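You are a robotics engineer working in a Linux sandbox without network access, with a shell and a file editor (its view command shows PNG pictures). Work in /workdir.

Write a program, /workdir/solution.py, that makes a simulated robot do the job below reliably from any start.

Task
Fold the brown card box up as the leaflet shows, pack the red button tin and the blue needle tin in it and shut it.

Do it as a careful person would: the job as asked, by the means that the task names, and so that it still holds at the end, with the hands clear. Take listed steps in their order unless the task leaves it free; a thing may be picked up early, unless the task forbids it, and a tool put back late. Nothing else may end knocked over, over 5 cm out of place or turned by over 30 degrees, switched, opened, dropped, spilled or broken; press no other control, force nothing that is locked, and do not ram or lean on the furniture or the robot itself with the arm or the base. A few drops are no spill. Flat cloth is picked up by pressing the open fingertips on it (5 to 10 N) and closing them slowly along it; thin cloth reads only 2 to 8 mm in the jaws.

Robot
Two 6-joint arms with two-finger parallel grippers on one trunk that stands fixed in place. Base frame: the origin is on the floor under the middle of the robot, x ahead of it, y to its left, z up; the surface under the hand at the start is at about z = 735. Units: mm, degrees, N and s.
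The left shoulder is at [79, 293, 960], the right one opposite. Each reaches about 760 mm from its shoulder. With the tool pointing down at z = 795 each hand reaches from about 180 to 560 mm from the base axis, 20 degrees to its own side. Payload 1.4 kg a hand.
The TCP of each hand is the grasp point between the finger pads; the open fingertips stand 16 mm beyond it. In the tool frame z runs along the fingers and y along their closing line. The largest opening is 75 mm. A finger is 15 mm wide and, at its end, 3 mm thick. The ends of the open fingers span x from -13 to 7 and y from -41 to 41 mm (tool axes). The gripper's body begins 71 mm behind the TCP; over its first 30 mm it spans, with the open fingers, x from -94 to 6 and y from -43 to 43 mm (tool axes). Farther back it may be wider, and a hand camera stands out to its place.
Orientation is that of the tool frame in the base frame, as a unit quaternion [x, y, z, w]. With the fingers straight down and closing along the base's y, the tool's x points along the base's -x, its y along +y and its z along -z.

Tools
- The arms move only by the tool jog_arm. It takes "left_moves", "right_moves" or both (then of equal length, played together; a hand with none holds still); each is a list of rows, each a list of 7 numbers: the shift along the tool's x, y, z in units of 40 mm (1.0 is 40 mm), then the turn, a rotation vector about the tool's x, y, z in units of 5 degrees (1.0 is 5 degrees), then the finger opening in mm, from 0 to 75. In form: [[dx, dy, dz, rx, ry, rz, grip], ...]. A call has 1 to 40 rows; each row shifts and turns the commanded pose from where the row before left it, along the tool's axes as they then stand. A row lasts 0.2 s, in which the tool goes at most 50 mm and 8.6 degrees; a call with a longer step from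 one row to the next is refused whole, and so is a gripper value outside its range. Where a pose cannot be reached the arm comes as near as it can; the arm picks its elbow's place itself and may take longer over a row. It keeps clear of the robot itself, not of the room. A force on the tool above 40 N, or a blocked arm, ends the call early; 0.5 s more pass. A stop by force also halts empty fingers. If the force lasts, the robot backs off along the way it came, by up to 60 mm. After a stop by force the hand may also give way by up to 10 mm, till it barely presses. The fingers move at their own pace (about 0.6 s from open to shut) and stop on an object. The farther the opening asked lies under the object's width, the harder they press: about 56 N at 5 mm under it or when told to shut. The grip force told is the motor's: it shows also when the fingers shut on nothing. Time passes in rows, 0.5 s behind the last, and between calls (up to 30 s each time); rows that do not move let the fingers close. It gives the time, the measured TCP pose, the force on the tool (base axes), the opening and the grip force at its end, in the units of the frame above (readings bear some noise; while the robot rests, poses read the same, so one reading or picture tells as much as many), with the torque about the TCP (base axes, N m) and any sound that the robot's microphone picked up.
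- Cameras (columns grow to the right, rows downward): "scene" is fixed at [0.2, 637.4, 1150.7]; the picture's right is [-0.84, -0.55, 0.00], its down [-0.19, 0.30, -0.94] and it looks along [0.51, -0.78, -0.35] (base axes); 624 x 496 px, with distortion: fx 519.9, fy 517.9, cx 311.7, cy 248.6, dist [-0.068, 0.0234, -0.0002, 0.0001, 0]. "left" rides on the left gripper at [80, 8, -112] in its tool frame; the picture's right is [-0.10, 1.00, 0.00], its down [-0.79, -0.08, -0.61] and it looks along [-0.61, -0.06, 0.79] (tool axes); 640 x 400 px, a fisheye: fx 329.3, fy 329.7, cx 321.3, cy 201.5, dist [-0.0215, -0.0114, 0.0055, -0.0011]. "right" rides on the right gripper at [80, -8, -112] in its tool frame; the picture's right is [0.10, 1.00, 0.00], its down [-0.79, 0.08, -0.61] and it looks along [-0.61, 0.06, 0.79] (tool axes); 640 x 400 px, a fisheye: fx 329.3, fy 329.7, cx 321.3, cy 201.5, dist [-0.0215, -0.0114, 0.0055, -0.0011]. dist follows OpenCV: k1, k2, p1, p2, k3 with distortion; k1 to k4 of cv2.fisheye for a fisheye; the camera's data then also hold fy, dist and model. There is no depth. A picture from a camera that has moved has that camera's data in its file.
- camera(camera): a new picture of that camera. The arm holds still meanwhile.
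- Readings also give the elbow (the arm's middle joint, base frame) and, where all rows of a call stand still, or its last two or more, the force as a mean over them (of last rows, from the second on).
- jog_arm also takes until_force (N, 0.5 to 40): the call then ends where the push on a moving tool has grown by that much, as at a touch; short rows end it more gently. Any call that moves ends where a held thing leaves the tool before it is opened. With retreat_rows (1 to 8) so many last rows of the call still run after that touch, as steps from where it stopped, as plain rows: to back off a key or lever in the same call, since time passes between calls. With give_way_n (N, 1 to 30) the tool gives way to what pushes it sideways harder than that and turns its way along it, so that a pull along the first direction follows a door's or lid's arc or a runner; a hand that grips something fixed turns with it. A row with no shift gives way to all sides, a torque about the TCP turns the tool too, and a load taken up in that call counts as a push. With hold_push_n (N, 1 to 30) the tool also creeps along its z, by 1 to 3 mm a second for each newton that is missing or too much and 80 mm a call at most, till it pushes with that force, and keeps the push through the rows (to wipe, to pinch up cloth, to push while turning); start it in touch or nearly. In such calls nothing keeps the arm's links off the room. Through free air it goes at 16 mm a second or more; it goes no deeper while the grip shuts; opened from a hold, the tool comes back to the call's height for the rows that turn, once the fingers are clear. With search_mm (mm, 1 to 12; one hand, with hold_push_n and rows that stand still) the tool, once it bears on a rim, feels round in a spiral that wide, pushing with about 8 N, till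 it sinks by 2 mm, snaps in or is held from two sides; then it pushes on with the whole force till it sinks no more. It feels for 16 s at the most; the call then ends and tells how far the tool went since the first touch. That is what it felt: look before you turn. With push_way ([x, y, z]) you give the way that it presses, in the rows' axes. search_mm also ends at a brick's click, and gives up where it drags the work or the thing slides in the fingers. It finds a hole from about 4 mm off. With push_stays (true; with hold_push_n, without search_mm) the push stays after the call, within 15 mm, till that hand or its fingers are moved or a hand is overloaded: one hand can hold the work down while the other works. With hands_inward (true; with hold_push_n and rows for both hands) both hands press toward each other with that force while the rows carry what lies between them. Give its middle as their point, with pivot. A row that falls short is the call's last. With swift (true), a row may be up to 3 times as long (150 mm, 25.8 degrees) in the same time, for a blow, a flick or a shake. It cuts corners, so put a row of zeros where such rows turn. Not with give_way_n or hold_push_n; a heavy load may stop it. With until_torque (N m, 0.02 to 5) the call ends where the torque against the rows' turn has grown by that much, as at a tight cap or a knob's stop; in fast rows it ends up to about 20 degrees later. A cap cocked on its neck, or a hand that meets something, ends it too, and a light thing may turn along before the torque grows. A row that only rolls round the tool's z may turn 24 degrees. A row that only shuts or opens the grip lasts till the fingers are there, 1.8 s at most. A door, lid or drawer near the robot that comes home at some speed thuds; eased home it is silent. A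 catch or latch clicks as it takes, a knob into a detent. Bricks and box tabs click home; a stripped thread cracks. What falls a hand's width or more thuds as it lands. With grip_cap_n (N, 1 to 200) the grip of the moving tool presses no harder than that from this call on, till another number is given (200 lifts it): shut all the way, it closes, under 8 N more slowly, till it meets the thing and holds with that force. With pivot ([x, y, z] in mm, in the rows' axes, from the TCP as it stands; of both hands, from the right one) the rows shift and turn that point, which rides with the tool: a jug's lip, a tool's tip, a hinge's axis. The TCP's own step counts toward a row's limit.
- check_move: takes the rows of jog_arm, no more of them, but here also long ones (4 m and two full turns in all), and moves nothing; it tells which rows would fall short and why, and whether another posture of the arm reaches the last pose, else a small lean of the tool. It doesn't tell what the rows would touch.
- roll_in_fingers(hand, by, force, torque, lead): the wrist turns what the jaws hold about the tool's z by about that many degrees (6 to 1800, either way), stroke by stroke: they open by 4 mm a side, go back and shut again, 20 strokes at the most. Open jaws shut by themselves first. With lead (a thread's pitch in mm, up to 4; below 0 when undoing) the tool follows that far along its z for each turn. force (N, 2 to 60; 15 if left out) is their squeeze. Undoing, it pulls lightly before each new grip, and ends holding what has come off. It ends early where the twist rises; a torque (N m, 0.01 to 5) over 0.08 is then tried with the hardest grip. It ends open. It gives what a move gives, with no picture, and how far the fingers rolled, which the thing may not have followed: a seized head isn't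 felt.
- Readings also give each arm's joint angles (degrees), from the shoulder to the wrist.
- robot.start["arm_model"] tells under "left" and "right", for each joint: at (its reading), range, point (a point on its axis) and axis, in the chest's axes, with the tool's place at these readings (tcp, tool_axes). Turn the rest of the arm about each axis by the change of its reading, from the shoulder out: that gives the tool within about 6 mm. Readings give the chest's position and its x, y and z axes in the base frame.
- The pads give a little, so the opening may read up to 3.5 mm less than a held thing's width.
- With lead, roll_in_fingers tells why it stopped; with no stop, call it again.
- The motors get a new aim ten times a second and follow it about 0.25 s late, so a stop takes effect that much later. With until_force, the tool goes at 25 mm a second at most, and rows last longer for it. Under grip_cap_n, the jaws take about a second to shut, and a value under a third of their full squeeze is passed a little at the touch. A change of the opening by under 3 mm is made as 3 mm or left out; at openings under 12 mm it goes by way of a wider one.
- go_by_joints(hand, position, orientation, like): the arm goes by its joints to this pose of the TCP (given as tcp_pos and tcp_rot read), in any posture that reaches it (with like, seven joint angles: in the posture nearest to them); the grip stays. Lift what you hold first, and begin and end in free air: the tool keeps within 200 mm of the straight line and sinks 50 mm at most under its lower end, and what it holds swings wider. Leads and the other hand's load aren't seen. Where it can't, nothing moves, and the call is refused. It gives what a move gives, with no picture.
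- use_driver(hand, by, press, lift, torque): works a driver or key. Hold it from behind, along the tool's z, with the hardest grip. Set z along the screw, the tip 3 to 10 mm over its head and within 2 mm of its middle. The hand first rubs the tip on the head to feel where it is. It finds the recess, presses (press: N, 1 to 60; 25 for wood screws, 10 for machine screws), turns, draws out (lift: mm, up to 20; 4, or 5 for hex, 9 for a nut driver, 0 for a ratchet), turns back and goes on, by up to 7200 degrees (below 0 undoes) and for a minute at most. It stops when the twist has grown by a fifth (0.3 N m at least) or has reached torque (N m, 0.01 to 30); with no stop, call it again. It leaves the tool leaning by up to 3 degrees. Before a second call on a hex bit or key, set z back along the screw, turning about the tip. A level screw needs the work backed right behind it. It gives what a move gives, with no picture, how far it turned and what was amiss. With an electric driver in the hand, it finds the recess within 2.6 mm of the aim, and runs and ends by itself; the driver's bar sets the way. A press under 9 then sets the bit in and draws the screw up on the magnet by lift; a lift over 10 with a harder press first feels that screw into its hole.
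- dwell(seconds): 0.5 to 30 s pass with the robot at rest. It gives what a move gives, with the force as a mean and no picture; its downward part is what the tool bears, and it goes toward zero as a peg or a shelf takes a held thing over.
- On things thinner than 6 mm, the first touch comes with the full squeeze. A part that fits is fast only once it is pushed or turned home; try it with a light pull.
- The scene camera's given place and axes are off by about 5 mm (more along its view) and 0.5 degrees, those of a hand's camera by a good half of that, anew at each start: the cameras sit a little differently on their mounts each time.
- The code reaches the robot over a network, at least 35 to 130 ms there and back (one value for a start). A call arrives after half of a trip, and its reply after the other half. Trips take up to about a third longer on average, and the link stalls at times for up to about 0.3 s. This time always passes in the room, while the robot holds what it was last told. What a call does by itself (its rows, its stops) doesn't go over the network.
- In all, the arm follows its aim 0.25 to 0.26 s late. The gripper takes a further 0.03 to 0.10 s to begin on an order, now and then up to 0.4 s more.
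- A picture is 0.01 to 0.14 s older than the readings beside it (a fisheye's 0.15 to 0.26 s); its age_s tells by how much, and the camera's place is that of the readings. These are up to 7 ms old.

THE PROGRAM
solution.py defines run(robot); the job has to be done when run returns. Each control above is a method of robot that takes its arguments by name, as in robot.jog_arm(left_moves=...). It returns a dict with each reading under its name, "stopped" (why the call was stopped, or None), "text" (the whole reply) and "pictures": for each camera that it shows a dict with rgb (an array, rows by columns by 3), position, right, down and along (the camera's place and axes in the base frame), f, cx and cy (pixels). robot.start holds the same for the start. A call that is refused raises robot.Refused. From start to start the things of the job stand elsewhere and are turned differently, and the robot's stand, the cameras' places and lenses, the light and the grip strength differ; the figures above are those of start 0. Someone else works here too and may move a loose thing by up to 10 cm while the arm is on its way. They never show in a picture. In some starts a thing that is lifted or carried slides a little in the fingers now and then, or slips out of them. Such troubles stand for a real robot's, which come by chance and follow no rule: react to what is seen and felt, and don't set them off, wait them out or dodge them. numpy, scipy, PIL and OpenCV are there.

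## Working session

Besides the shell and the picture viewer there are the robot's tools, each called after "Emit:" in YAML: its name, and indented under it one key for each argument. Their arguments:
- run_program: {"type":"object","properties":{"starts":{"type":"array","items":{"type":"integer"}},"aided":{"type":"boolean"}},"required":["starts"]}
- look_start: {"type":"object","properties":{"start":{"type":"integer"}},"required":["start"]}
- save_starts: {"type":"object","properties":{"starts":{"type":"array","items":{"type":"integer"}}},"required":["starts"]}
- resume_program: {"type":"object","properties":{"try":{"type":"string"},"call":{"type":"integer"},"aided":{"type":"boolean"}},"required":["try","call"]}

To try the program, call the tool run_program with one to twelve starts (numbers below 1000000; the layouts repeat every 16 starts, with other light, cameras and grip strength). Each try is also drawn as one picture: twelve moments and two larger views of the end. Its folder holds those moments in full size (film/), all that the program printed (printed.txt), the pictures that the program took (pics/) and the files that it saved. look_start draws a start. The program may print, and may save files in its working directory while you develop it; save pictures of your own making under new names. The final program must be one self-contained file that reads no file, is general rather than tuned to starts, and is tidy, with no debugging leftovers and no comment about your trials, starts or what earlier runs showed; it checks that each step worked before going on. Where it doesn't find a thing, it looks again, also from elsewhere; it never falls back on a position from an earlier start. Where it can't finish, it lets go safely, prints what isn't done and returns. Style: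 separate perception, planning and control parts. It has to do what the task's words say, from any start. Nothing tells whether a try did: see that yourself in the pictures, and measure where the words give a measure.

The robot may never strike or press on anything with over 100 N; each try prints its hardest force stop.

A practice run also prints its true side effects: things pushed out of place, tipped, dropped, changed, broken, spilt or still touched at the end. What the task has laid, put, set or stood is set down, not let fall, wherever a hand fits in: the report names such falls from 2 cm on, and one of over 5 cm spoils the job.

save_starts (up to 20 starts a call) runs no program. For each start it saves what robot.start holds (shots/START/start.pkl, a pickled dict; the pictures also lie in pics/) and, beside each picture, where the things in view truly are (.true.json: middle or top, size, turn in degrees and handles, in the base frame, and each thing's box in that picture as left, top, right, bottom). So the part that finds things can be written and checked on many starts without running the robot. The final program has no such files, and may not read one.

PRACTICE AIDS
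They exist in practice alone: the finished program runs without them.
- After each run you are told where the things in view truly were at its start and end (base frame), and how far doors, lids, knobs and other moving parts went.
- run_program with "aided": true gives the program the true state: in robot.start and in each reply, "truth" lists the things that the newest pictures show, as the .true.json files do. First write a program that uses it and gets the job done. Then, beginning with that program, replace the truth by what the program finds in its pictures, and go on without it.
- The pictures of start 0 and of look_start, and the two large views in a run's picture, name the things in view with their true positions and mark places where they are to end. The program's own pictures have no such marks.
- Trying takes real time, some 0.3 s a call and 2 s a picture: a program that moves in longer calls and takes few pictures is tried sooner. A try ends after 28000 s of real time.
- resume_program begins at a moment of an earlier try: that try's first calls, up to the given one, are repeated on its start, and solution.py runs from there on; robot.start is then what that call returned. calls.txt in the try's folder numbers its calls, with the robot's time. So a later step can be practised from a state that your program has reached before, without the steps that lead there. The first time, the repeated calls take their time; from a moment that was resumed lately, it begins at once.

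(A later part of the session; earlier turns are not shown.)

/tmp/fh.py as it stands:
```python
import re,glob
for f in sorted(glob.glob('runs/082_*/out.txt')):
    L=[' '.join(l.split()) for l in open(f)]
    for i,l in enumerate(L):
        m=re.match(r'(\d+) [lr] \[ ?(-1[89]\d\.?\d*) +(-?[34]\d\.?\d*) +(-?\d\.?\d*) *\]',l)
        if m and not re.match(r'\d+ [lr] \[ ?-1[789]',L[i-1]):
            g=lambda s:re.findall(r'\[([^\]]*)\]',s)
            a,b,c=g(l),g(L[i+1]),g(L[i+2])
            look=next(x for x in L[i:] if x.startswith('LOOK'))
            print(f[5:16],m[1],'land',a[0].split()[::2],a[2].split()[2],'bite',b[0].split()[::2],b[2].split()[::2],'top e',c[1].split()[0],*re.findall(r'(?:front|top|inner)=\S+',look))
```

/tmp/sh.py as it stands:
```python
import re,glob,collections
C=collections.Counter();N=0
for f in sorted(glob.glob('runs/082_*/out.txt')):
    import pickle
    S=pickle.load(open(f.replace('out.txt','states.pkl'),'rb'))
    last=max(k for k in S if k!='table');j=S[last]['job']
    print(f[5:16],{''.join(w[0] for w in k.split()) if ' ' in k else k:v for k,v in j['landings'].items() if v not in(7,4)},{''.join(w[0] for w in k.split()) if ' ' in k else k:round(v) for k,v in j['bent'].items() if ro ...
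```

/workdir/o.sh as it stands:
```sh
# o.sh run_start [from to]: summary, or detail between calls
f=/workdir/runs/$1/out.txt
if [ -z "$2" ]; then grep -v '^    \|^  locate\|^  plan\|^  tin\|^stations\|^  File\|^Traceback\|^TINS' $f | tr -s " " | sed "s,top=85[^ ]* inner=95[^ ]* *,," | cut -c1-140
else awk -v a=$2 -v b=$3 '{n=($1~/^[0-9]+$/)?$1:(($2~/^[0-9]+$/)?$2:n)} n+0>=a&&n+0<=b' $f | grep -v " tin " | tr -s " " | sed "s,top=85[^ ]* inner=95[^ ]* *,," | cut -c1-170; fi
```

Emit:
run_program:
  starts: [76,77,78,80,81,82,83,84]
  aided: true

```text
start 76: the program ran to its end; ended at 1017 s after 665 calls; force stops 0; side effects: none; picture: runs/082_start76/film.png
truly, at the start (base frame, mm): brown card box middle [427.0, 3.0, 736.0], turned -53.0 degrees; red button tin middle [410.0, 261.0, 744.0], turned -70.0 degrees; brown card box inside top [429.0, 4.0, 738.0], turned -53.0 degrees; blue needle tin middle [398.0, -247.0, 744.0], turned -104.0 degrees; brown card box left side middle [366.0, 84.0, 736.0], turned to -0.0 degrees (shut 90.0, open 0.0); brown card box left front ear middle [285.0, 22.0, 736.0], turned to -0.0 degrees (shut 90.0, open 0.0); brown card box inner wall middle [302.0, -92.0, 736.0], turned to 0.0 degrees (shut 90.0, open 0.0); brown card box left back ear middle [446.0, 145.0, 736.0], turned to 0.0 degrees (shut 90.0, open 0.0); brown card box wall top middle [324.0, -75.0, 736.0], turned to -0.0 degrees (shut 90.0, open 0.0); brown card box front wall middle [347.0, -58.0, 736.0], turned to -0.0 degrees (shut 90.0, open 0.0); brown card box right front ear middle [407.0, -139.0, 736.0], turned to -0.0 degrees (shut 90.0, open 0.0); brown card box back wall middle [508.0, 64.0, 736.0], turned to -0.0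 degrees (shut 90.0, open 0.0); brown card box left lid wing middle [532.0, 197.0, 736.0], turned to 0.0 degrees (shut 90.0, open 0.0); brown card box right side middle [488.0, -77.0, 736.0], turned to -0.0 degrees (shut 90.0, open 0.0); brown card box lid middle [584.0, 122.0, 736.0], turned to 0.0 degrees (shut 90.0, open 0.0); brown card box right back ear middle [568.0, -16.0, 736.0], turned to 0.0 degrees (shut 90.0, open 0.0)
truly, at the end (base frame, mm): brown card box middle [400.0, 56.0, 736.0], turned -158.0 degrees; brown card box wall top middle [373.0, 125.0, 786.0], turned to 88.1 degrees (shut 90.0, open 0.0); brown card box lid flap middle [376.0, 117.0, 765.0], turned to 87.1 degrees (shut 90.0, open 0.0); brown card box front wall middle [371.0, 128.0, 761.0], turned to 89.4 degrees (shut 90.0, open 0.0); brown card box inner wall middle [374.0, 121.0, 762.0], turned to 91.0 degrees (shut 90.0, open 0.0); brown card box lid middle [402.0, 50.0, 785.0], turned to 92.6 degrees (shut 90.0, open 0.0); brown card box right back ear middle [381.0, -30.0, 761.0], turned to 89.9 degrees (shut 90.0, open 0.0); brown card box right lid wing middle [334.0, 26.0, 767.0], turned to 89.3 degrees (shut 90.0, open 0.0); brown card box right side middle [329.0, 28.0, 761.0], turned to 90.1 degrees (shut 90.0, open 0.0); brown card box back wall middle [428.0, -16.0, 761.0], turned to 87.4 degrees (shut 90.0, open 0.0); brown card box left side middle [471.0, 84.0, 761.0], turned to 90.4 degrees (shut 90.0, open 0.0); brown card box left back ear middle [472.0, 6.0, 761.0], turned to 89.5 degrees (shut 90.0, open 0.0)
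truly, parts that move: brown card box left side turns from 90 (shut) to 0 (open) degrees: -0 at the start, -0 to 160.2 on the way, 90.4 at the end; brown card box left front ear turns from 90 (shut) to 0 (open) degrees: -0 at the start, -76.4 to 144.4 on the way, 89.6 at the end; brown card box inner wall turns from 90 (shut) to 0 (open) degrees: 0 at the start, -1.4 to 111.7 on the way, 91 at the end; brown card box left back ear turns from 90 (shut) to 0 (open) degrees: 0 at the start, -76.3 to 163 on the way, 89.5 at the end; brown card box wall top turns from 90 (shut) to 0 (open) degrees: -0 at the start, -1.6 to 96.7 on the way, 88.1 at the end; brown card box front wall turns from 90 (shut) to 0 (open) degrees: -0 at the start, -0 to 90.6 on the way, 89.4 at the end; brown card box right front ear turns from 90 (shut) to 0 (open) degrees: -0 at the start, -62 to 149 on the way, 89.6 at the end; brown card box back wall turns from 90 (shut) to 0 (open) degrees: -0 at the start, -0.3 to 90.6 on the way, 87.4 at the end

start 77: the program ran to its end; ended at 1068 s after 659 calls; force stops 0; side effects: none; picture: runs/082_start77/film.png
truly, at the start (base frame, mm): brown card box middle [445.0, 45.0, 736.0], turned -96.0 degrees; red button tin middle [393.0, 287.0, 744.0], turned -103.0 degrees; brown card box inside top [447.0, 45.0, 738.0], turned -96.0 degrees; blue needle tin middle [432.0, -208.0, 744.0], turned -80.0 degrees; brown card box right front ear middle [332.0, -44.0, 736.0], turned to -0.0 degrees (shut 90.0, open 0.0); brown card box right side middle [434.0, -55.0, 736.0], turned to -0.0 degrees (shut 90.0, open 0.0); brown card box left front ear middle [354.0, 157.0, 736.0], turned to -0.0 degrees (shut 90.0, open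 0.0); brown card box front wall middle [344.0, 57.0, 736.0], turned to -0.0 degrees (shut 90.0, open 0.0); brown card box wall top middle [317.0, 60.0, 736.0], turned to -0.0 degrees (shut 90.0, open 0.0); brown card box inner wall middle [289.0, 63.0, 736.0], turned to 0.0 degrees (shut 90.0, open 0.0); brown card box left side middle [456.0, 146.0, 736.0], turned to -0.0 degrees (shut 90.0, open 0.0); brown card box right back ear middle [534.0, -66.0, 736.0], turned to 0.0 degrees (shut 90.0, open 0.0); brown card box back wall middle [546.0, 34.0, 736.0], turned to -0.0 degrees (shut 90.0, open 0.0); brown card box left back ear middle [556.0, 134.0, 736.0], turned to 0.0 degrees (shut 90.0, open 0.0); brown card box right lid wing middle [634.0, -67.0, 736.0], turned to 0.0 degrees (shut 90.0, open 0.0); brown card box lid middle [641.0, 23.0, 736.0], turned to 0.0 degrees (shut 90.0, open 0.0)
truly, at the end (base frame, mm): brown card box middle [411.0, 55.0, 736.0], turned -158.0 degrees; brown card box wall top middle [383.0, 123.0, 786.0], turned to 88.3 degrees (shut 90.0, open 0.0); brown card box front wall middle [382.0, 126.0, 761.0], turned to 89.4 degrees (shut 90.0, open 0.0); brown card box lid flap middle [386.0, 116.0, 763.0], turned to 86.3 degrees (shut 90.0, open 0.0); brown card box inner wall middle [385.0, 120.0, 762.0], turned to 90.9 degrees (shut 90.0, open 0.0); brown card box lid middle [413.0, 48.0, 784.0], turned to 93.4 degrees (shut 90.0, open 0.0); brown card box right back ear middle [392.0, -31.0, 761.0], turned to 89.7 degrees (shut 90.0, open 0.0); brown card box right lid wing middle [345.0, 24.0, 766.0], turned to 88.5 degrees (shut 90.0, open 0.0); brown card box back wall middle [439.0, -17.0, 761.0], turned to 87.5 degrees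 (shut 90.0, open 0.0); brown card box right side middle [340.0, 27.0, 761.0], turned to 90.1 degrees (shut 90.0, open 0.0); brown card box left side middle [481.0, 83.0, 761.0], turned to 90.6 degrees (shut 90.0, open 0.0)
truly, parts that move: brown card box right front ear turns from 90 (shut) to 0 (open) degrees: -0 at the start, -69.4 to 144.7 on the way, 89.6 at the end; brown card box right side turns from 90 (shut) to 0 (open) degrees: -0 at the start, -0 to 158 on the way, 90.1 at the end; brown card box left front ear turns from 90 (shut) to 0 (open) degrees: -0 at the start, -69.6 to 146.6 on the way, 89.6 at the end; brown card box front wall turns from 90 (shut) to 0 (open) degrees: -0 at the start, -0 to 90.6 on the way, 89.4 at the end; brown card box wall top turns from 90 (shut) to 0 (open) degrees: -0 at the start, -1.6 to 97.5 on the way, 88.3 at the end; brown card box inner wall turns from 90 (shut) to 0 (open) degrees: 0 at the start, -1.5 to 110.8 on the way, 90.9 at the end; brown card box left side turns from 90 (shut) to 0 (open) degrees: -0 at the start, -0 to 158.1 on the way, 90.6 at the end; brown card box right back ear turns from 90 (shut) to 0 (open) degrees: 0 at the start, -69.4 to 159.4 on the way, 89.7 at the end

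start 78: the program ran to its end; ended at 1046 s after 672 calls; force stops 1, the hardest at 40 N; side effects: none; picture: runs/082_start78/film.png
truly, at the start (base frame, mm): brown card box middle [400.0, -67.0, 736.0], turned -121.0 degrees; red button tin middle [341.0, 190.0, 744.0], turned -90.0 degrees; brown card box inside top [401.0, -68.0, 738.0], turned -121.0 degrees; blue needle tin middle [346.0, -268.0, 744.0], turned -83.0 degrees; brown card box inner wall middle [266.0, 13.0, 736.0], turned to 0.0 degrees (shut 90.0, open 0.0); brown card box wall top middle [289.0, -1.0, 736.0], turned to -0.0 degrees (shut 90.0, open 0.0); brown card box front wall middle [313.0, -15.0, 736.0], turned to -0.0 degrees (shut 90.0, open 0.0); brown card box left front ear middle [364.0, 72.0, 736.0], turned to -0.0 degrees (shut 90.0, open 0.0); brown card box right back ear middle [434.0, -206.0, 736.0], turned to 0.0 degrees (shut 90.0, open 0.0); brown card box right side middle [348.0, -154.0, 736.0], turned to -0.0 degrees (shut 90.0, open 0.0); brown card box right front ear middle [260.0, -101.0, 736.0], turned to -0.0 degrees (shut 90.0, open 0.0); brown card box right lid wing middle [525.0, -248.0, 736.0], turned to 0.0 degrees (shut 90.0, open 0.0); brown card box left side middle [452.0, 19.0, 736.0], turned to -0.0 degrees (shut 90.0, open 0.0); brown card box back wall middle [487.0, -120.0, 736.0], turned to -0.0 degrees (shut 90.0, open 0.0); brown card box lid middle [569.0, -169.0, 736.0], turned to 0.0 degrees (shut 90.0, open 0.0); brown card box left back ear middle [538.0, -33.0, 736.0], turned to 0.0 degrees (shut 90.0, open 0.0)
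truly, at the end (base frame, mm): brown card box middle [343.0, -32.0, 737.0], turned -102.0 degrees; red button tin middle [312.0, 293.0, 744.0], turned -62.0 degrees; brown card box inside top [345.0, -33.0, 738.0], turned -102.0 degrees; blue needle tin middle [339.0, -320.0, 744.0], turned 103.0 degrees; brown card box right side middle [327.0, -107.0, 761.0], turned to 90.1 degrees (shut 90.0, open 0.0); brown card box right back ear middle [407.0, -96.0, 761.0], turned to 85.3 degrees (shut 90.0, open 0.0); brown card box left side middle [359.0, 43.0, 761.0], turned to 90.1 degrees (shut 90.0, open 0.0); brown card box wall top middle [271.0, -17.0, 786.0], turned to 88.2 degrees (shut 90.0, open 0.0); brown card box back wall middle [442.0, -53.0, 737.0], turned to -0.0 degrees (shut 90.0, open 0.0); brown card box left back ear middle [421.0, 1.0, 761.0], turned to 97.9 degrees (shut 90.0, open 0.0); brown card box inner wall middle [275.0, -18.0, 762.0], turned to 91.0 degrees (shut 90.0, open 0.0); brown card box front wall middle [268.0, -16.0, 761.0], turned to 89.4 degrees (shut 90.0, open 0.0); brown card box left front ear middle [281.0, 29.0, 761.0], turned to 89.6 degrees (shut 90.0, open 0.0); brown card box right lid wing middle [520.0, -163.0, 737.0], turned to 0.1 degrees (shut 90.0, open 0.0); brown card box lid middle [536.0, -73.0, 736.0], turned to 0.0 degrees (shut 90.0, open 0.0); brown card box left lid wing middle [558.0, 15.0, 737.0], turned to 0.0 degrees (shut 90.0, open 0.0)
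truly, parts that move: brown card box inner wall turns from 90 (shut) to 0 (open) degrees: 0 at the start, -1.1 to 108.7 on the way, 91 at the end; brown card box wall top turns from 90 (shut) to 0 (open) degrees: -0 at the start, -1.4 to 88.3 on the way, 88.2 at the end; brown card box front wall turns from 90 (shut) to 0 (open) degrees: -0 at the start, -0 to 90.6 on the way, 89.4 at the end; brown card box left front ear turns from 90 (shut) to 0 (open) degrees: -0 at the start, -68.7 to 146.5 on the way, 89.6 at the end; brown card box right back ear turns from 90 (shut) to 0 (open) degrees: 0 at the start, -77.9 to 145.7 on the way, 85.3 at the end; brown card box right side turns from 90 (shut) to 0 (open) degrees: -0 at the start, -0 to 160.7 on the way, 90.1 at the end; brown card box right front ear turns from 90 (shut) to 0 (open) degrees: -0 at the start, -77.9 to 147.9 on the way, 89.6 at the end; brown card box right lid wing turns from 90 (shut) to 0 (open) degrees: 0 at the start, 0 to 0.1 on the way, 0.1 at the end

start 80: the program ran to its end; ended at 795 s after 503 calls; force stops 1, the hardest at 40 N; side effects: none; picture: runs/082_start80/film.png
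truly, at the start (base frame, mm): brown card box middle [432.0, 23.0, 736.0], turned -123.0 degrees; red button tin middle [431.0, 241.0, 744.0], turned -92.0 degrees; brown card box inside top [433.0, 22.0, 738.0], turned -123.0 degrees; blue needle tin middle [398.0, -252.0, 744.0], turned -105.0 degrees; brown card box left front ear middle [402.0, 164.0, 736.0], turned to -0.0 degrees (shut 90.0, open 0.0); brown card box inner wall middle [301.0, 109.0, 736.0], turned to 0.0 degrees (shut 90.0, open 0.0); brown card box wall top middle [324.0, 94.0, 736.0], turned to -0.0 degrees (shut 90.0, open 0.0); brown card box front wall middle [347.0, 79.0, 736.0], turned to -0.0 degrees (shut 90.0, open 0.0); brown card box left side middle [487.0, 107.0, 736.0], turned to -0.0 degrees (shut 90.0, open 0.0); brown card box right front ear middle [290.0, -5.0, 736.0], turned to -0.0 degrees (shut 90.0, open 0.0); brown card box right side middle [376.0, -62.0, 736.0], turned to -0.0 degrees (shut 90.0, open 0.0); brown card box left back ear middle [571.0, 52.0, 736.0], turned to 0.0 degrees (shut 90.0, open 0.0); brown card box back wall middle [516.0, -33.0, 736.0], turned to -0.0 degrees (shut 90.0, open 0.0); brown card box right back ear middle [460.0, -117.0, 736.0], turned to 0.0 degrees (shut 90.0, open 0.0); brown card box left lid wing middle [649.0, -12.0, 736.0], turned to 0.0 degrees (shut 90.0, open 0.0); brown card box lid middle [596.0, -86.0, 736.0], turned to 0.0 degrees (shut 90.0, open 0.0)
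truly, at the end (base frame, mm): brown card box middle [375.0, -12.0, 737.0], turned -87.0 degrees; red button tin middle [472.0, 303.0, 744.0], turned -79.0 degrees; brown card box inside top [377.0, -12.0, 738.0], turned -87.0 degrees; blue needle tin middle [385.0, -307.0, 744.0], turned -101.0 degrees; brown card box left side middle [371.0, 64.0, 761.0], turned to 89.9 degrees (shut 90.0, open 0.0); brown card box left front ear middle [300.0, 31.0, 761.0], turned to 89.6 degrees (shut 90.0, open 0.0); brown card box wall top middle [302.0, -16.0, 786.0], turned to 88.4 degrees (shut 90.0, open 0.0); brown card box right side middle [379.0, -89.0, 761.0], turned to 90.1 degrees (shut 90.0, open 0.0); brown card box left back ear middle [440.0, 41.0, 761.0], turned to 101.6 degrees (shut 90.0, open 0.0); brown card box front wall middle [299.0, -16.0, 761.0], turned to 89.4 degrees (shut 90.0, open 0.0); brown card box right back ear middle [458.0, -58.0, 761.0], turned to 75.1 degrees (shut 90.0, open 0.0); brown card box back wall middle [477.0, -7.0, 737.0], turned to 0.0 degrees (shut 90.0, open 0.0); brown card box left lid wing middle [571.0, 88.0, 737.0], turned to 0.1 degrees (shut 90.0, open 0.0); brown card box lid middle [572.0, -2.0, 737.0], turned to -0.0 degrees (shut 90.0, open 0.0); brown card box right lid wing middle [580.0, -93.0, 737.0], turned to 0.1 degrees (shut 90.0, open 0.0); brown card box lid flap middle [664.0, 2.0, 737.0], turned to 0.0 degrees (shut 90.0, open 0.0)
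truly, parts that move: brown card box left front ear turns from 90 (shut) to 0 (open) degrees: -0 at the start, -69.2 to 144.5 on the way, 89.6 at the end; brown card box inner wall turns from 90 (shut) to 0 (open) degrees: 0 at the start, -1.4 to 110.5 on the way, 90.8 at the end; brown card box wall top turns from 90 (shut) to 0 (open) degrees: -0 at the start, -0 to 97 on the way, 88.4 at the end; brown card box front wall turns from 90 (shut) to 0 (open) degrees: -0 at the start, -0 to 90.6 on the way, 89.4 at the end; brown card box left side turns from 90 (shut) to 0 (open) degrees: -0 at the start, -0 to 157.9 on the way, 89.9 at the end; brown card box right front ear turns from 90 (shut) to 0 (open) degrees: -0 at the start, -74.5 to 145 on the way, 89.6 at the end; brown card box right side turns from 90 (shut) to 0 (open) degrees: -0 at the start, -0 to 159.6 on the way, 90.1 at the end; brown card box left back ear turns from 90 (shut) to 0 (open) degrees: 0 at the start, -69.1 to 172 on the way, 101.6 at the end

start 81: the program ran to its end; ended at 997 s after 639 calls; force stops 0; side effects: none; picture: runs/082_start81/film.png
truly, at the start (base frame, mm): brown card box middle [425.0, -14.0, 736.0], turned -98.0 degrees; red button tin middle [391.0, 259.0, 744.0], turned -91.0 degrees; brown card box inside top [427.0, -14.0, 738.0], turned -98.0 degrees; blue needle tin middle [417.0, -256.0, 744.0], turned -70.0 degrees; brown card box left front ear middle [337.0, 100.0, 736.0], turned to -0.0 degrees (shut 90.0, open 0.0); brown card box inner wall middle [270.0, 7.0, 736.0], turned to 0.0 degrees (shut 90.0, open 0.0); brown card box wall top middle [297.0, 3.0, 736.0], turned to -0.0 degrees (shut 90.0, open 0.0); brown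 card box front wall middle [325.0, -1.0, 736.0], turned to -0.0 degrees (shut 90.0, open 0.0); brown card box right front ear middle [310.0, -101.0, 736.0], turned to -0.0 degrees (shut 90.0, open 0.0); brown card box right side middle [412.0, -114.0, 736.0], turned to -0.0 degrees (shut 90.0, open 0.0); brown card box left side middle [439.0, 86.0, 736.0], turned to -0.0 degrees (shut 90.0, open 0.0); brown card box right back ear middle [512.0, -128.0, 736.0], turned to 0.0 degrees (shut 90.0, open 0.0); brown card box back wall middle [526.0, -28.0, 736.0], turned to -0.0 degrees (shut 90.0, open 0.0); brown card box left back ear middle [538.0, 73.0, 736.0], turned to 0.0 degrees (shut 90.0, open 0.0); brown card box right lid wing middle [612.0, -131.0, 736.0], turned to 0.0 degrees (shut 90.0, open 0.0); brown card box lid middle [621.0, -40.0, 736.0], turned to 0.0 degrees (shut 90.0, open 0.0)
truly, at the end (base frame, mm): brown card box middle [413.0, 58.0, 736.0], turned -157.0 degrees; brown card box wall top middle [385.0, 125.0, 786.0], turned to 88.3 degrees (shut 90.0, open 0.0); brown card box lid flap middle [388.0, 118.0, 766.0], turned to 87.1 degrees (shut 90.0, open 0.0); brown card box front wall middle [383.0, 128.0, 761.0], turned to 89.4 degrees (shut 90.0, open 0.0); brown card box inner wall middle [386.0, 122.0, 762.0], turned to 90.9 degrees (shut 90.0, open 0.0); brown card box lid middle [416.0, 51.0, 786.0], turned to 92.5 degrees (shut 90.0, open 0.0); brown card box right back ear middle [397.0, -29.0, 761.0], turned to 89.4 degrees (shut 90.0, open 0.0); brown card box right lid wing middle [348.0, 26.0, 767.0], turned to 89.3 degrees (shut 90.0, open 0.0); brown card box back wall middle [444.0, -14.0, 761.0], turned to 87.4 degrees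 (shut 90.0, open 0.0); brown card box right side middle [343.0, 28.0, 761.0], turned to 90.1 degrees (shut 90.0, open 0.0); brown card box left side middle [484.0, 88.0, 761.0], turned to 90.0 degrees (shut 90.0, open 0.0)
truly, parts that move: brown card box left front ear turns from 90 (shut) to 0 (open) degrees: -0 at the start, -71.4 to 146.6 on the way, 89.6 at the end; brown card box inner wall turns from 90 (shut) to 0 (open) degrees: 0 at the start, -0.9 to 110.8 on the way, 90.9 at the end; brown card box wall top turns from 90 (shut) to 0 (open) degrees: -0 at the start, -1.2 to 97.5 on the way, 88.3 at the end; brown card box front wall turns from 90 (shut) to 0 (open) degrees: -0 at the start, -0 to 90.6 on the way, 89.4 at the end; brown card box right front ear turns from 90 (shut) to 0 (open) degrees: -0 at the start, -75.1 to 147.1 on the way, 89.6 at the end; brown card box right side turns from 90 (shut) to 0 (open) degrees: -0 at the start, -0 to 159.8 on the way, 90.1 at the end; brown card box left side turns from 90 (shut) to 0 (open) degrees: -0 at the start, -0 to 158.6 on the way, 90 at the end; brown card box right back ear turns from 90 (shut) to 0 (open) degrees: 0 at the start, -75 to 158 on the way, 89.4 at the end

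start 82: the program ran to its end; ended at 974 s after 592 calls; force stops 0; side effects: none; picture: runs/082_start82/film.png
truly, at the start (base frame, mm): brown card box middle [399.0, 91.0, 736.0], turned -87.0 degrees; red button tin middle [358.0, 321.0, 744.0], turned -97.0 degrees; brown card box inside top [400.0, 91.0, 738.0], turned -87.0 degrees; blue needle tin middle [367.0, -118.0, 744.0], turned -61.0 degrees; brown card box right front ear middle [301.0, -15.0, 736.0], turned to -0.0 degrees (shut 90.0, open 0.0); brown card box right side middle [403.0, -10.0, 736.0], turned to -0.0 degrees (shut 90.0, open 0.0); brown card box wall top middle [270.0, 85.0, 736.0], turned to -0.0 degrees (shut 90.0, open 0.0); brown card box inner wall middle [242.0, 84.0, 736.0], turned to 0.0 degrees (shut 90.0, open 0.0); brown card box front wall middle [297.0, 86.0, 736.0], turned to -0.0 degrees (shut 90.0, open 0.0); brown card box left front ear middle [292.0, 187.0, 736.0], turned to -0.0 degrees (shut 90.0, open 0.0); brown card box left side middle [394.0, 192.0, 736.0], turned to -0.0 degrees (shut 90.0, open 0.0); brown card box left back ear middle [495.0, 196.0, 736.0], turned to 0.0 degrees (shut 90.0, open 0.0); brown card box right back ear middle [504.0, -6.0, 736.0], turned to 0.0 degrees (shut 90.0, open 0.0); brown card box back wall middle [500.0, 95.0, 736.0], turned to -0.0 degrees (shut 90.0, open 0.0); brown card box left lid wing middle [595.0, 191.0, 736.0], turned to 0.0 degrees (shut 90.0, open 0.0); brown card box lid middle [596.0, 100.0, 736.0], turned to 0.0 degrees (shut 90.0, open 0.0)
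truly, at the end (base frame, mm): brown card box middle [416.0, 66.0, 736.0], turned -156.0 degrees; brown card box wall top middle [386.0, 133.0, 786.0], turned to 88.3 degrees (shut 90.0, open 0.0); brown card box lid flap middle [389.0, 126.0, 765.0], turned to 87.2 degrees (shut 90.0, open 0.0); brown card box front wall middle [385.0, 136.0, 761.0], turned to 89.4 degrees (shut 90.0, open 0.0); brown card box inner wall middle [388.0, 130.0, 761.0], turned to 90.8 degrees (shut 90.0, open 0.0); brown card box lid middle [418.0, 60.0, 785.0], turned to 92.5 degrees (shut 90.0, open 0.0); brown card box right back ear middle [400.0, -20.0, 761.0], turned to 91.3 degrees (shut 90.0, open 0.0); brown card box right lid wing middle [351.0, 33.0, 767.0], turned to 88.9 degrees (shut 90.0, open 0.0); brown card box right side middle [346.0, 35.0, 761.0], turned to 90.2 degrees (shut 90.0, open 0.0); brown card box back wall middle [447.0, -5.0, 761.0], turned to 87.6 degrees (shut 90.0, open 0.0); brown card box left lid wing middle [481.0, 91.0, 767.0], turned to 96.1 degrees (shut 90.0, open 0.0); brown card box left side middle [486.0, 97.0, 761.0], turned to 90.2 degrees (shut 90.0, open 0.0)
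truly, parts that move: brown card box right front ear turns from 90 (shut) to 0 (open) degrees: -0 at the start, -72.6 to 145.2 on the way, 89.6 at the end; brown card box right side turns from 90 (shut) to 0 (open) degrees: -0 at the start, -0 to 159 on the way, 90.2 at the end; brown card box wall top turns from 90 (shut) to 0 (open) degrees: -0 at the start, -1.4 to 97.5 on the way, 88.3 at the end; brown card box inner wall turns from 90 (shut) to 0 (open) degrees: 0 at the start, -1.1 to 112.4 on the way, 90.8 at the end; brown card box front wall turns from 90 (shut) to 0 (open) degrees: -0 at the start, -0 to 90.6 on the way, 89.4 at the end; brown card box left front ear turns from 90 (shut) to 0 (open) degrees: -0 at the start, -74.1 to 146.2 on the way, 89.6 at the end; brown card box left side turns from 90 (shut) to 0 (open) degrees: -0 at the start, -0 to 159.5 on the way, 90.2 at the end; brown card box left back ear turns from 90 (shut) to 0 (open) degrees: 0 at the start, -74.1 to 163.7 on the way, 91.7 at the end

start 83: the program ran to its end; ended at 1108 s after 706 calls; force stops 1, the hardest at 43 N; side effects: none; picture: runs/082_start83/film.png
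truly, at the start (base frame, mm): brown card box middle [453.0, -28.0, 736.0], turned -121.0 degrees; red button tin middle [614.0, 155.0, 744.0], turned -143.0 degrees; brown card box inside top [454.0, -29.0, 738.0], turned -121.0 degrees; blue needle tin middle [301.0, -177.0, 744.0], turned -105.0 degrees; brown card box right side middle [401.0, -114.0, 736.0], turned to -0.0 degrees (shut 90.0, open 0.0); brown card box right front ear middle [313.0, -61.0, 736.0], turned to -0.0 degrees (shut 90.0, open 0.0); brown card box right back ear middle [487.0, -166.0, 736.0], turned to 0.0 degrees (shut 90.0, open 0.0); brown card box front wall middle [366.0, 25.0, 736.0], turned to -0.0 degrees (shut 90.0, open 0.0); brown card box back wall middle [539.0, -80.0, 736.0], turned to -0.0 degrees (shut 90.0, open 0.0); brown card box wall top middle [342.0, 39.0, 736.0], turned to -0.0 degrees (shut 90.0, open 0.0); brown card box right lid wing middle [578.0, -209.0, 736.0], turned to 0.0 degrees (shut 90.0, open 0.0); brown card box inner wall middle [318.0, 53.0, 736.0], turned to 0.0 degrees (shut 90.0, open 0.0); brown card box lid middle [622.0, -129.0, 736.0], turned to 0.0 degrees (shut 90.0, open 0.0); brown card box left side middle [505.0, 59.0, 736.0], turned to -0.0 degrees (shut 90.0, open 0.0); brown card box left front ear middle [417.0, 112.0, 736.0], turned to -0.0 degrees (shut 90.0, open 0.0); brown card box left back ear middle [591.0, 7.0, 736.0], turned to 0.0 degrees (shut 90.0, open 0.0)
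truly, at the end (base frame, mm): brown card box middle [402.0, 37.0, 736.0], turned -158.0 degrees; brown card box wall top middle [375.0, 106.0, 785.0], turned to 90.7 degrees (shut 90.0, open 0.0); brown card box lid flap middle [378.0, 98.0, 766.0], turned to 87.3 degrees (shut 90.0, open 0.0); brown card box front wall middle [374.0, 109.0, 761.0], turned to 89.4 degrees (shut 90.0, open 0.0); brown card box inner wall middle [377.0, 102.0, 761.0], turned to 88.5 degrees (shut 90.0, open 0.0); brown card box lid middle [405.0, 31.0, 786.0], turned to 92.4 degrees (shut 90.0, open 0.0); brown card box right back ear middle [384.0, -48.0, 761.0], turned to 91.4 degrees (shut 90.0, open 0.0); brown card box right lid wing middle [337.0, 7.0, 767.0], turned to 89.8 degrees (shut 90.0, open 0.0); brown card box right side middle [332.0, 9.0, 761.0], turned to 90.2 degrees (shut 90.0, open 0.0); brown card box back wall middle [431.0, -35.0, 761.0], turned to 87.6 degrees (shut 90.0, open 0.0); brown card box left lid wing middle [469.0, 60.0, 767.0], turned to 95.8 degrees (shut 90.0, open 0.0); brown card box left side middle [474.0, 66.0, 761.0], turned to 89.6 degrees (shut 90.0, open 0.0)
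truly, parts that move: brown card box right side turns from 90 (shut) to 0 (open) degrees: -0 at the start, -0 to 160.2 on the way, 90.2 at the end; brown card box right front ear turns from 90 (shut) to 0 (open) degrees: -0 at the start, -76.5 to 145.9 on the way, 89.6 at the end; brown card box right back ear turns from 90 (shut) to 0 (open) degrees: 0 at the start, -76.4 to 171 on the way, 91.4 at the end; brown card box front wall turns from 90 (shut) to 0 (open) degrees: -0 at the start, -0 to 90.6 on the way, 89.4 at the end; brown card box back wall turns from 90 (shut) to 0 (open) degrees: -0 at the start, -0 to 90.8 on the way, 87.6 at the end; brown card box wall top turns from 90 (shut) to 0 (open) degrees: -0 at the start, -0 to 97.4 on the way, 90.7 at the end; brown card box right lid wing turns from 90 (shut) to 0 (open) degrees: 0 at the start, 0 to 161.1 on the way, 89.8 at the end; brown card box inner wall turns from 90 (shut) to 0 (open) degrees: 0 at the start, 0 to 110.4 on the way, 88.5 at the end

start 84: the program ran to its end; ended at 1045 s after 669 calls; force stops 0; side effects: none; picture: runs/082_start84/film.png
truly, at the start (base frame, mm): brown card box middle [455.0, -79.0, 736.0], turned -103.0 degrees; red button tin middle [413.0, 127.0, 744.0], turned -103.0 degrees; brown card box inside top [456.0, -80.0, 738.0], turned -103.0 degrees; blue needle tin middle [439.0, -339.0, 744.0], turned -79.0 degrees; brown card box right side middle [431.0, -178.0, 736.0], turned to -0.0 degrees (shut 90.0, open 0.0); brown card box right front ear middle [331.0, -154.0, 736.0], turned to -0.0 degrees (shut 90.0, open 0.0); brown card box right back ear middle [529.0, -201.0, 736.0], turned to 0.0 degrees (shut 90.0, open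 0.0); brown card box front wall middle [356.0, -56.0, 736.0], turned to -0.0 degrees (shut 90.0, open 0.0); brown card box wall top middle [329.0, -49.0, 736.0], turned to -0.0 degrees (shut 90.0, open 0.0); brown card box inner wall middle [302.0, -43.0, 736.0], turned to 0.0 degrees (shut 90.0, open 0.0); brown card box back wall middle [553.0, -103.0, 736.0], turned to -0.0 degrees (shut 90.0, open 0.0); brown card box right lid wing middle [628.0, -214.0, 736.0], turned to 0.0 degrees (shut 90.0, open 0.0); brown card box left side middle [478.0, 19.0, 736.0], turned to -0.0 degrees (shut 90.0, open 0.0); brown card box left front ear middle [378.0, 43.0, 736.0], turned to -0.0 degrees (shut 90.0, open 0.0); brown card box lid middle [646.0, -125.0, 736.0], turned to 0.0 degrees (shut 90.0, open 0.0); small orange t-shirt middle [601.0, 468.0, 766.0], its own corners (two of the hem, then the upper outer ends) [[569.0, 457.0, 744.0], [595.0, 450.0, 736.0], [659.0, 382.0, 736.0], [574.0, 568.0, 737.0]], the middle of its top edge [645.0, 485.0, 737.0], 21% lying open
truly, at the end (base frame, mm): brown card box middle [420.0, 41.0, 736.0], turned -159.0 degrees; brown card box wall top middle [394.0, 110.0, 786.0], turned to 90.0 degrees (shut 90.0, open 0.0); brown card box lid flap middle [397.0, 102.0, 765.0], turned to 85.4 degrees (shut 90.0, open 0.0); brown card box front wall middle [393.0, 113.0, 761.0], turned to 89.5 degrees (shut 90.0, open 0.0); brown card box inner wall middle [395.0, 107.0, 761.0], turned to 90.5 degrees (shut 90.0, open 0.0); brown card box lid middle [423.0, 34.0, 785.0], turned to 92.9 degrees (shut 90.0, open 0.0); brown card box right back ear middle [401.0, -45.0, 761.0], turned to 89.7 degrees (shut 90.0, open 0.0); brown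 card box right lid wing middle [354.0, 11.0, 766.0], turned to 89.2 degrees (shut 90.0, open 0.0); brown card box back wall middle [448.0, -32.0, 761.0], turned to 87.5 degrees (shut 90.0, open 0.0); brown card box right side middle [349.0, 14.0, 761.0], turned to 90.1 degrees (shut 90.0, open 0.0); brown card box left side middle [492.0, 68.0, 761.0], turned to 90.2 degrees (shut 90.0, open 0.0); small orange t-shirt middle [601.0, 468.0, 766.0], its own corners (two of the hem, then the upper outer ends) [[569.0, 457.0, 744.0], [595.0, 450.0, 736.0], [659.0, 382.0, 736.0], [574.0, 568.0, 737.0]], the middle of its top edge [645.0, 485.0, 737.0], 21% lying open
truly, parts that move: brown card box right side turns from 90 (shut) to 0 (open) degrees: -0 at the start, -0 to 160.3 on the way, 90.1 at the end; brown card box right front ear turns from 90 (shut) to 0 (open) degrees: -0 at the start, -76.7 to 145.4 on the way, 89.6 at the end; brown card box right back ear turns from 90 (shut) to 0 (open) degrees: 0 at the start, -76.7 to 159.9 on the way, 89.7 at the end; brown card box front wall turns from 90 (shut) to 0 (open) degrees: -0 at the start, -0 to 90.6 on the way, 89.5 at the end; brown card box wall top turns from 90 (shut) to 0 (open) degrees: -0 at the start, -0.1 to 95 on the way, 90 at the end; brown card box inner wall turns from 90 (shut) to 0 (open) degrees: 0 at the start, 0 to 110.6 on the way, 90.5 at the end; brown card box back wall turns from 90 (shut) to 0 (open) degrees: -0 at the start, -0.7 to 90.7 on the way, 87.5 at the end; brown card box right lid wing turns from 90 (shut) to 0 (open) degrees: 0 at the start, 0 to 167.7 on the way, 89.2 at the end
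```

```bash
cd /workdir; for d in runs/082_*; do s=${d#runs/}; echo == $s $(grep -c DONE $d/out.txt) $(grep '^LOOK' $d/out.txt | tail -1 | grep -o 'lid=[0-9/]*'); sh o.sh $s | grep -v '^LOOK\|haul\|carry\|^SIGHT\|^DONE\|^real\|click, click\|^ NO\|^$' | head -8; done; sed -i "s#runs/079_#runs/082_#" /tmp/fh.py /tmp/sh.py; python3 /tmp/fh.py | tr -d "'," | cut -c10-; python3 /tmp/sh.py | cut -c10-
```

```text
== 082_start76 1 lid=94/93
packing the red tin: the red tin is not where it was
== 082_start77 1 lid=95/93
shutting the box: the box is not where it was
== 082_start78 0
!! 313 ['stopped in row 1 (right hand): the force on the tool passed its limit at 40 N (the readings are from after the stop); the commanded
locking the front wall: a move fell short (stopped in row 1 (right hand): the force on the tool passed its limit at 40 N (the readings are f
<run_path>.Unfinished: folding up the lid's left wing
== 082_start80 0
!! 314 ['stopped in row 1 (right hand): the force on the tool passed its limit at 40 N (the readings are from after the stop); the commanded
locking the front wall: a move fell short (stopped in row 1 (right hand): the force on the tool passed its limit at 40 N (the readings are f
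<run_path>.Unfinished: folding in the right back ear
== 082_start81 1 lid=93/92
== 082_start82 1 lid=93/92
== 082_start83 1 lid=94/92
putting the red tin aside: the red tin is not in the jaws
!! 413 ['stopped in row 16 (left hand): the force on the tool passed its limit at 43 N (the readings are from after the stop); the commanded
folding in the right back ear: a move fell short (stopped in row 16 (left hand): the force on the tool passed its limit at 43 N (the reading
== 082_start84 1 lid=94/93
packing the red tin: the red tin is not in the jaws
76 269 land [-184.5 -1.] 9 bite [-175.1 -0.6] [-15 16] top e 17.6 front=4/5
76 288 land [-186.8 -0.6] 9 bite [-174.7 0.1] [-15 11] top e 8.9 front=15/15
77 269 land [-184.5 -1.4] 9 bite [-175.2 -0.6] [-9 15] top e 18.2 front=5/6
77 288 land [-185.9 -1.6] 12 bite [-174.5 -0.6] [-16 12] top e 9.5 front=17/16
78 286 land [-184.5 -0.9] 9 bite [-176. -0.5] [-15 13] top e 2.8 front=9/10
80 269 land [-185.2 -0.5] 10 bite [-176.2 -0.5] [-16 17] top e 21. front=2/2
80 288 land [-186. -1.3] 12 bite [-175. -0.3] [-15 11] top e 8.7 front=15/13
81 269 land [-185. -0.6] 7 bite [-175.3 -0.3] [-16 13] top e 22.9 front=1/2
81 288 land [-185. -0.7] 11 bite [-175.8 -0.1] [-16 15] top e 7.4 front=15/14
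82 241 land [-185.9 -1.3] 11 bite [-175.1 -0.3] [-13 12] top e 1.5 front=8/9
83 300 land [-186. -2.1] 8 bite [-175.8 -1.1] [-12 8] top e 23. front=1/1
83 319 land [-186.9 -0.9] 11 bite [-175.6 -0.3] [-17 13] top e 10.2 front=16/16
84 241 land [-184.8 -1.4] 10 bite [-176. -0.5] [-16 10] top e 23.3 front=0/1
84 260 land [-187.1 -1.7] 6 bite [-176.1 -0.9] [-9 10] top e 11.6 front=17/17
76 {'front': 5.5} {}
77 {'front': 5.5} {}
78 {'lw': 12} {'rbe': 176}
80 {'front': 5.5} {'lbe': 176, 'rbe': 176}
81 {'front': 5.5} {}
82 {} {}
83 {'front': 5.5} {'rbe': 176}
84 {'front': 5.5, 'lw': 8.5} {}
```

```bash
cd /workdir; ls; cat o.sh; cat f.sh; wc -l dev/*.py; cp -r dev dev_082
```

```text
dev
dev_047
dev_059
dev_061
dev_062
dev_066
dev_068
dev_074
dev_old
ed.py
f.sh
fin.sh
mk.sh
o.sh
out.sh
pics
runs
shots
solution.py
start0
tools_geo.py
v
# o.sh run_start [from to]: summary, or detail between calls
f=/workdir/runs/$1/out.txt
if [ -z "$2" ]; then grep -v '^    \|^  locate\|^  plan\|^  tin\|^stations\|^  File\|^Traceback\|^TINS' $f | tr -s " " | sed "s,top=85[^ ]* inner=95[^ ]* *,," | cut -c1-140
else awk -v a=$2 -v b=$3 '{n=($1~/^[0-9]+$/)?$1:(($2~/^[0-9]+$/)?$2:n)} n+0>=a&&n+0<=b' $f | grep -v " tin " | tr -s " " | sed "s,top=85[^ ]* inner=95[^ ]* *,," | cut -c1-170; fi
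sh /workdir/o.sh $1 $2 $3 | sed -E 's/ (ls|rs|lbe|rbe|lfe|rfe|front|top|inner)=-?[0-9/]+//g' | cut -c1-150
   171 dev/a_geom.py
     1 dev/all.py
   149 dev/b_box.py
    32 dev/base0.py
   304 dev/c_see.py
    28 dev/clear.py
   202 dev/d_cal.py
    29 dev/dbg.py
    33 dev/dry.py
   537 dev/e_plan.py
    75 dev/exp.py
   196 dev/f_ctl.py
     4 dev/fake.py
    17 dev/fitv.py
   633 dev/g_job.py
   110 dev/h_dev.py
    13 dev/mont.py
    24 dev/off.py
    10 dev/ov.py
    56 dev/pre.py
    34 dev/rect0.py
    19 dev/rig0.py
    21 dev/t1.py
    19 dev/t10.py
    17 dev/t11.py
    15 dev/t12.py
    16 dev/t13.py
    10 dev/t14.py
    14 dev/t15.py
     9 dev/t16.py
    18 dev/t2.py
    22 dev/t3.py
    24 dev/t4.py
    12 dev/t5.py
    19 dev/t6.py
    14 dev/t7.py
    11 dev/t8.py
    16 dev/t9.py
    10 dev/t_kin.py
    13 dev/tins.py
    22 dev/z_run.py
  2979 total
```

```bash
cd /workdir; sh o.sh 082_start78 300 400
```

```text
 locate 302 l [-3.9 -0.2 -1.5 -0.2] 105/160
 locate 303 r [ 0.4 -2.5 1.6 2.2] 80/112
 304 r [47.8 6.5 -4.7] e[ 3.8 -5.5 -4.7] F[ 0 0 16] 
 305 l [-72.5 41.5 85.3] e[5.2 1.5 4.8] F[-4 -1 1] front=86 inner=6 lfe=89 rfe=89 top=7
 306 l [-48.2 40.9 22.2] e[-3.8 0.9 1. ] F[2 0 4] inner=62 top=79
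 307 l [-66.7 41.6 13. ] e[4.8 1.6 3. ] F[0 0 6] w18.7/23.7N front=89 inner=79 top=85
 308 l [-67. 40.8 13. ] e[4.5 0.8 3. ] F[0 0 7] w15.8/45.2N inner=93 top=75
 309 l [-71.2 39.9 12.5] e[ 0.3 -0.1 2.5] F[-3 -1 6] w8.6/40.6N inner=109 top=72
 310 l [-71.3 40.1 12.5] e[0.2 0.1 2.5] F[-4 -1 4] w8.6/41.1N 
 311 l [-71.1 39.8 11.9] e[ 1.6 -0.2 1.9] F[-8 0 6] w9.6/45.9N <434 -14 737 y-57 t0> inner=103 top=77
!! 312 ['heard: click, click']
 312 l [-71.1 40.2 13.1] e[2.4 0.2 3.1] F[-11 -1 12] w11.0/52.8N <434 -14 738 y-58 t1> inner=99 rs=90 top=82
!! 313 ['stopped in row 1 (right hand): the force on the tool passed its limit at 40 N (the readings are from after the stop); the commanded pose is now the me']
locking the front wall: a move fell short (stopped in row 1 (right hand): the force on the tool passed its limit at 40 N (the readings are from after the stop); the comma
LOOK 326 t524 [434 5 y-55]<434 -14 y-58> q0.82 front=90/90 
 locate 332 l [-0.5 -1.2 -1.9 0.1] 84/120
 333 l [-68.1 -0.6 48. ] e[ 1.4 -0.6 -2.5] F[-2 1 20] <434 -14 737 y-58 t0> inner=91 top=88
 334 l [-68.1 -0.5 47.5] e[ 1.4 -0.5 -3. ] F[-3 -1 22] <434 -14 736 y-58 t0>
 335 l [-68.1 -0.8 47.3] e[ 1.4 -0.8 -3.2] F[-3 -1 24] 
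 336 l [-68.4 -0.8 46.9] e[ 1.1 -0.8 -3.6] F[ 0 1 28] <434 -14 737 y-58 t0>
 338 l [-69.2 -0.7 55.5] e[ 0.3 -0.7 -3. ] F[ 2 1 -1] 
LOOK 344 t556 [435 3 y-55]<434 -14 y-58> q0.82
 locate 350 l [ 1. -2.1 -2.9 -0.1] 121/186
 351 l [ 0.3 77.1 25.1] e[ 0.3 0.6 -0.9] F[-1 -1 1] w2.6/14.3N <435 -14 737 y-58 t0>
 352 l [-106.5 -25.4 27.3] e[ 2.2 2.5 -0.7] F[4 3 2] w2.7/14.3N <353 -14 737 y-3 t0>
 353 l [-108.1 -26.5 25.5] e[ 0.5 1.4 -0.5] F[0 0 2] 
LOOK 359 t576 [352 -2 y-0]<353 -14 y-3> q0.75
 plan l ease 48 z[ 0.1 -0.5 -0.9]; hold [-10. -25.] ease 18 apart 22 card 6 fing 5 z[ 0.6 -0.1 -0.8]
 locate 365 l [ 0.4 1. -3.3 0.2] 120/165
 locate 366 r [-1.5 2. 0.4 0.2] 141/186
 367 r [-21.6 -15.7 4.9] e[-11.6 9.3 4.9] F[-1 -2 11] 
 368 l [37.7 51.2 4.9] e[-2. 3.4 -2. ] F[ 4 -3 -2] lbe=166
 370 l [94.5 41.2 13.7] e[ 0.2 0.7 -1.2] F[-1 -1 2] lbe=98
LOOK 376 t604 [351 -1 y-0]<353 -14 y-3> q0.72 lbe=97/98
 NO 377 left hand would fall short: row 2, 3, 4, 5, 6, 7, 8, 9, 10, 11, 12 (row 2: the arm would meet the robot's body; short by 76.0 mm a
 plan r ease 48 z[ 0.2 0.5 -0.8]; hold [-10. 25.] ease 7 apart 30 card -5 fing 8 z[ 0.4 -0.6 -0.7]
 locate 383 r [-0.1 1.9 0.1 0.2] 127/162
 locate 384 l [ 0.8 -1.8 0.2 0.3] 96/111
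 385 l [-12.9 22. 0.7] e[-2.9 -3. 0.7] F[ 1 0 26] <361 -23 737 y-2 t1>
 386 r [ 42.9 -35. 18.8] e[ 3.3 12.8 11.9] F[ 3 1 -2] <361 -23 737 y-2 t0>
 388 r [100.4 -24.2 34.9] e[ 6.1 16.3 20. ] F[0 1 2] <361 -22 737 y-2 t0>
LOOK 394 t638 [361 -10 y0]<362 -22 y-2> q0.73 rbe=74/73
 NO 395 left hand would fall short: row 2, 3, 4, 5, 6, 7, 8, 9, 10, 11, 12 (row 2: the arm would meet the robot's body; short by 29.0 mm a
 plan r ease 47 z[ 0.2 0.5 -0.8]; hold [-10. 25.] ease 6 apart 29 card -6 fing 9 z[ 0.4 -0.6 -0.7]
```

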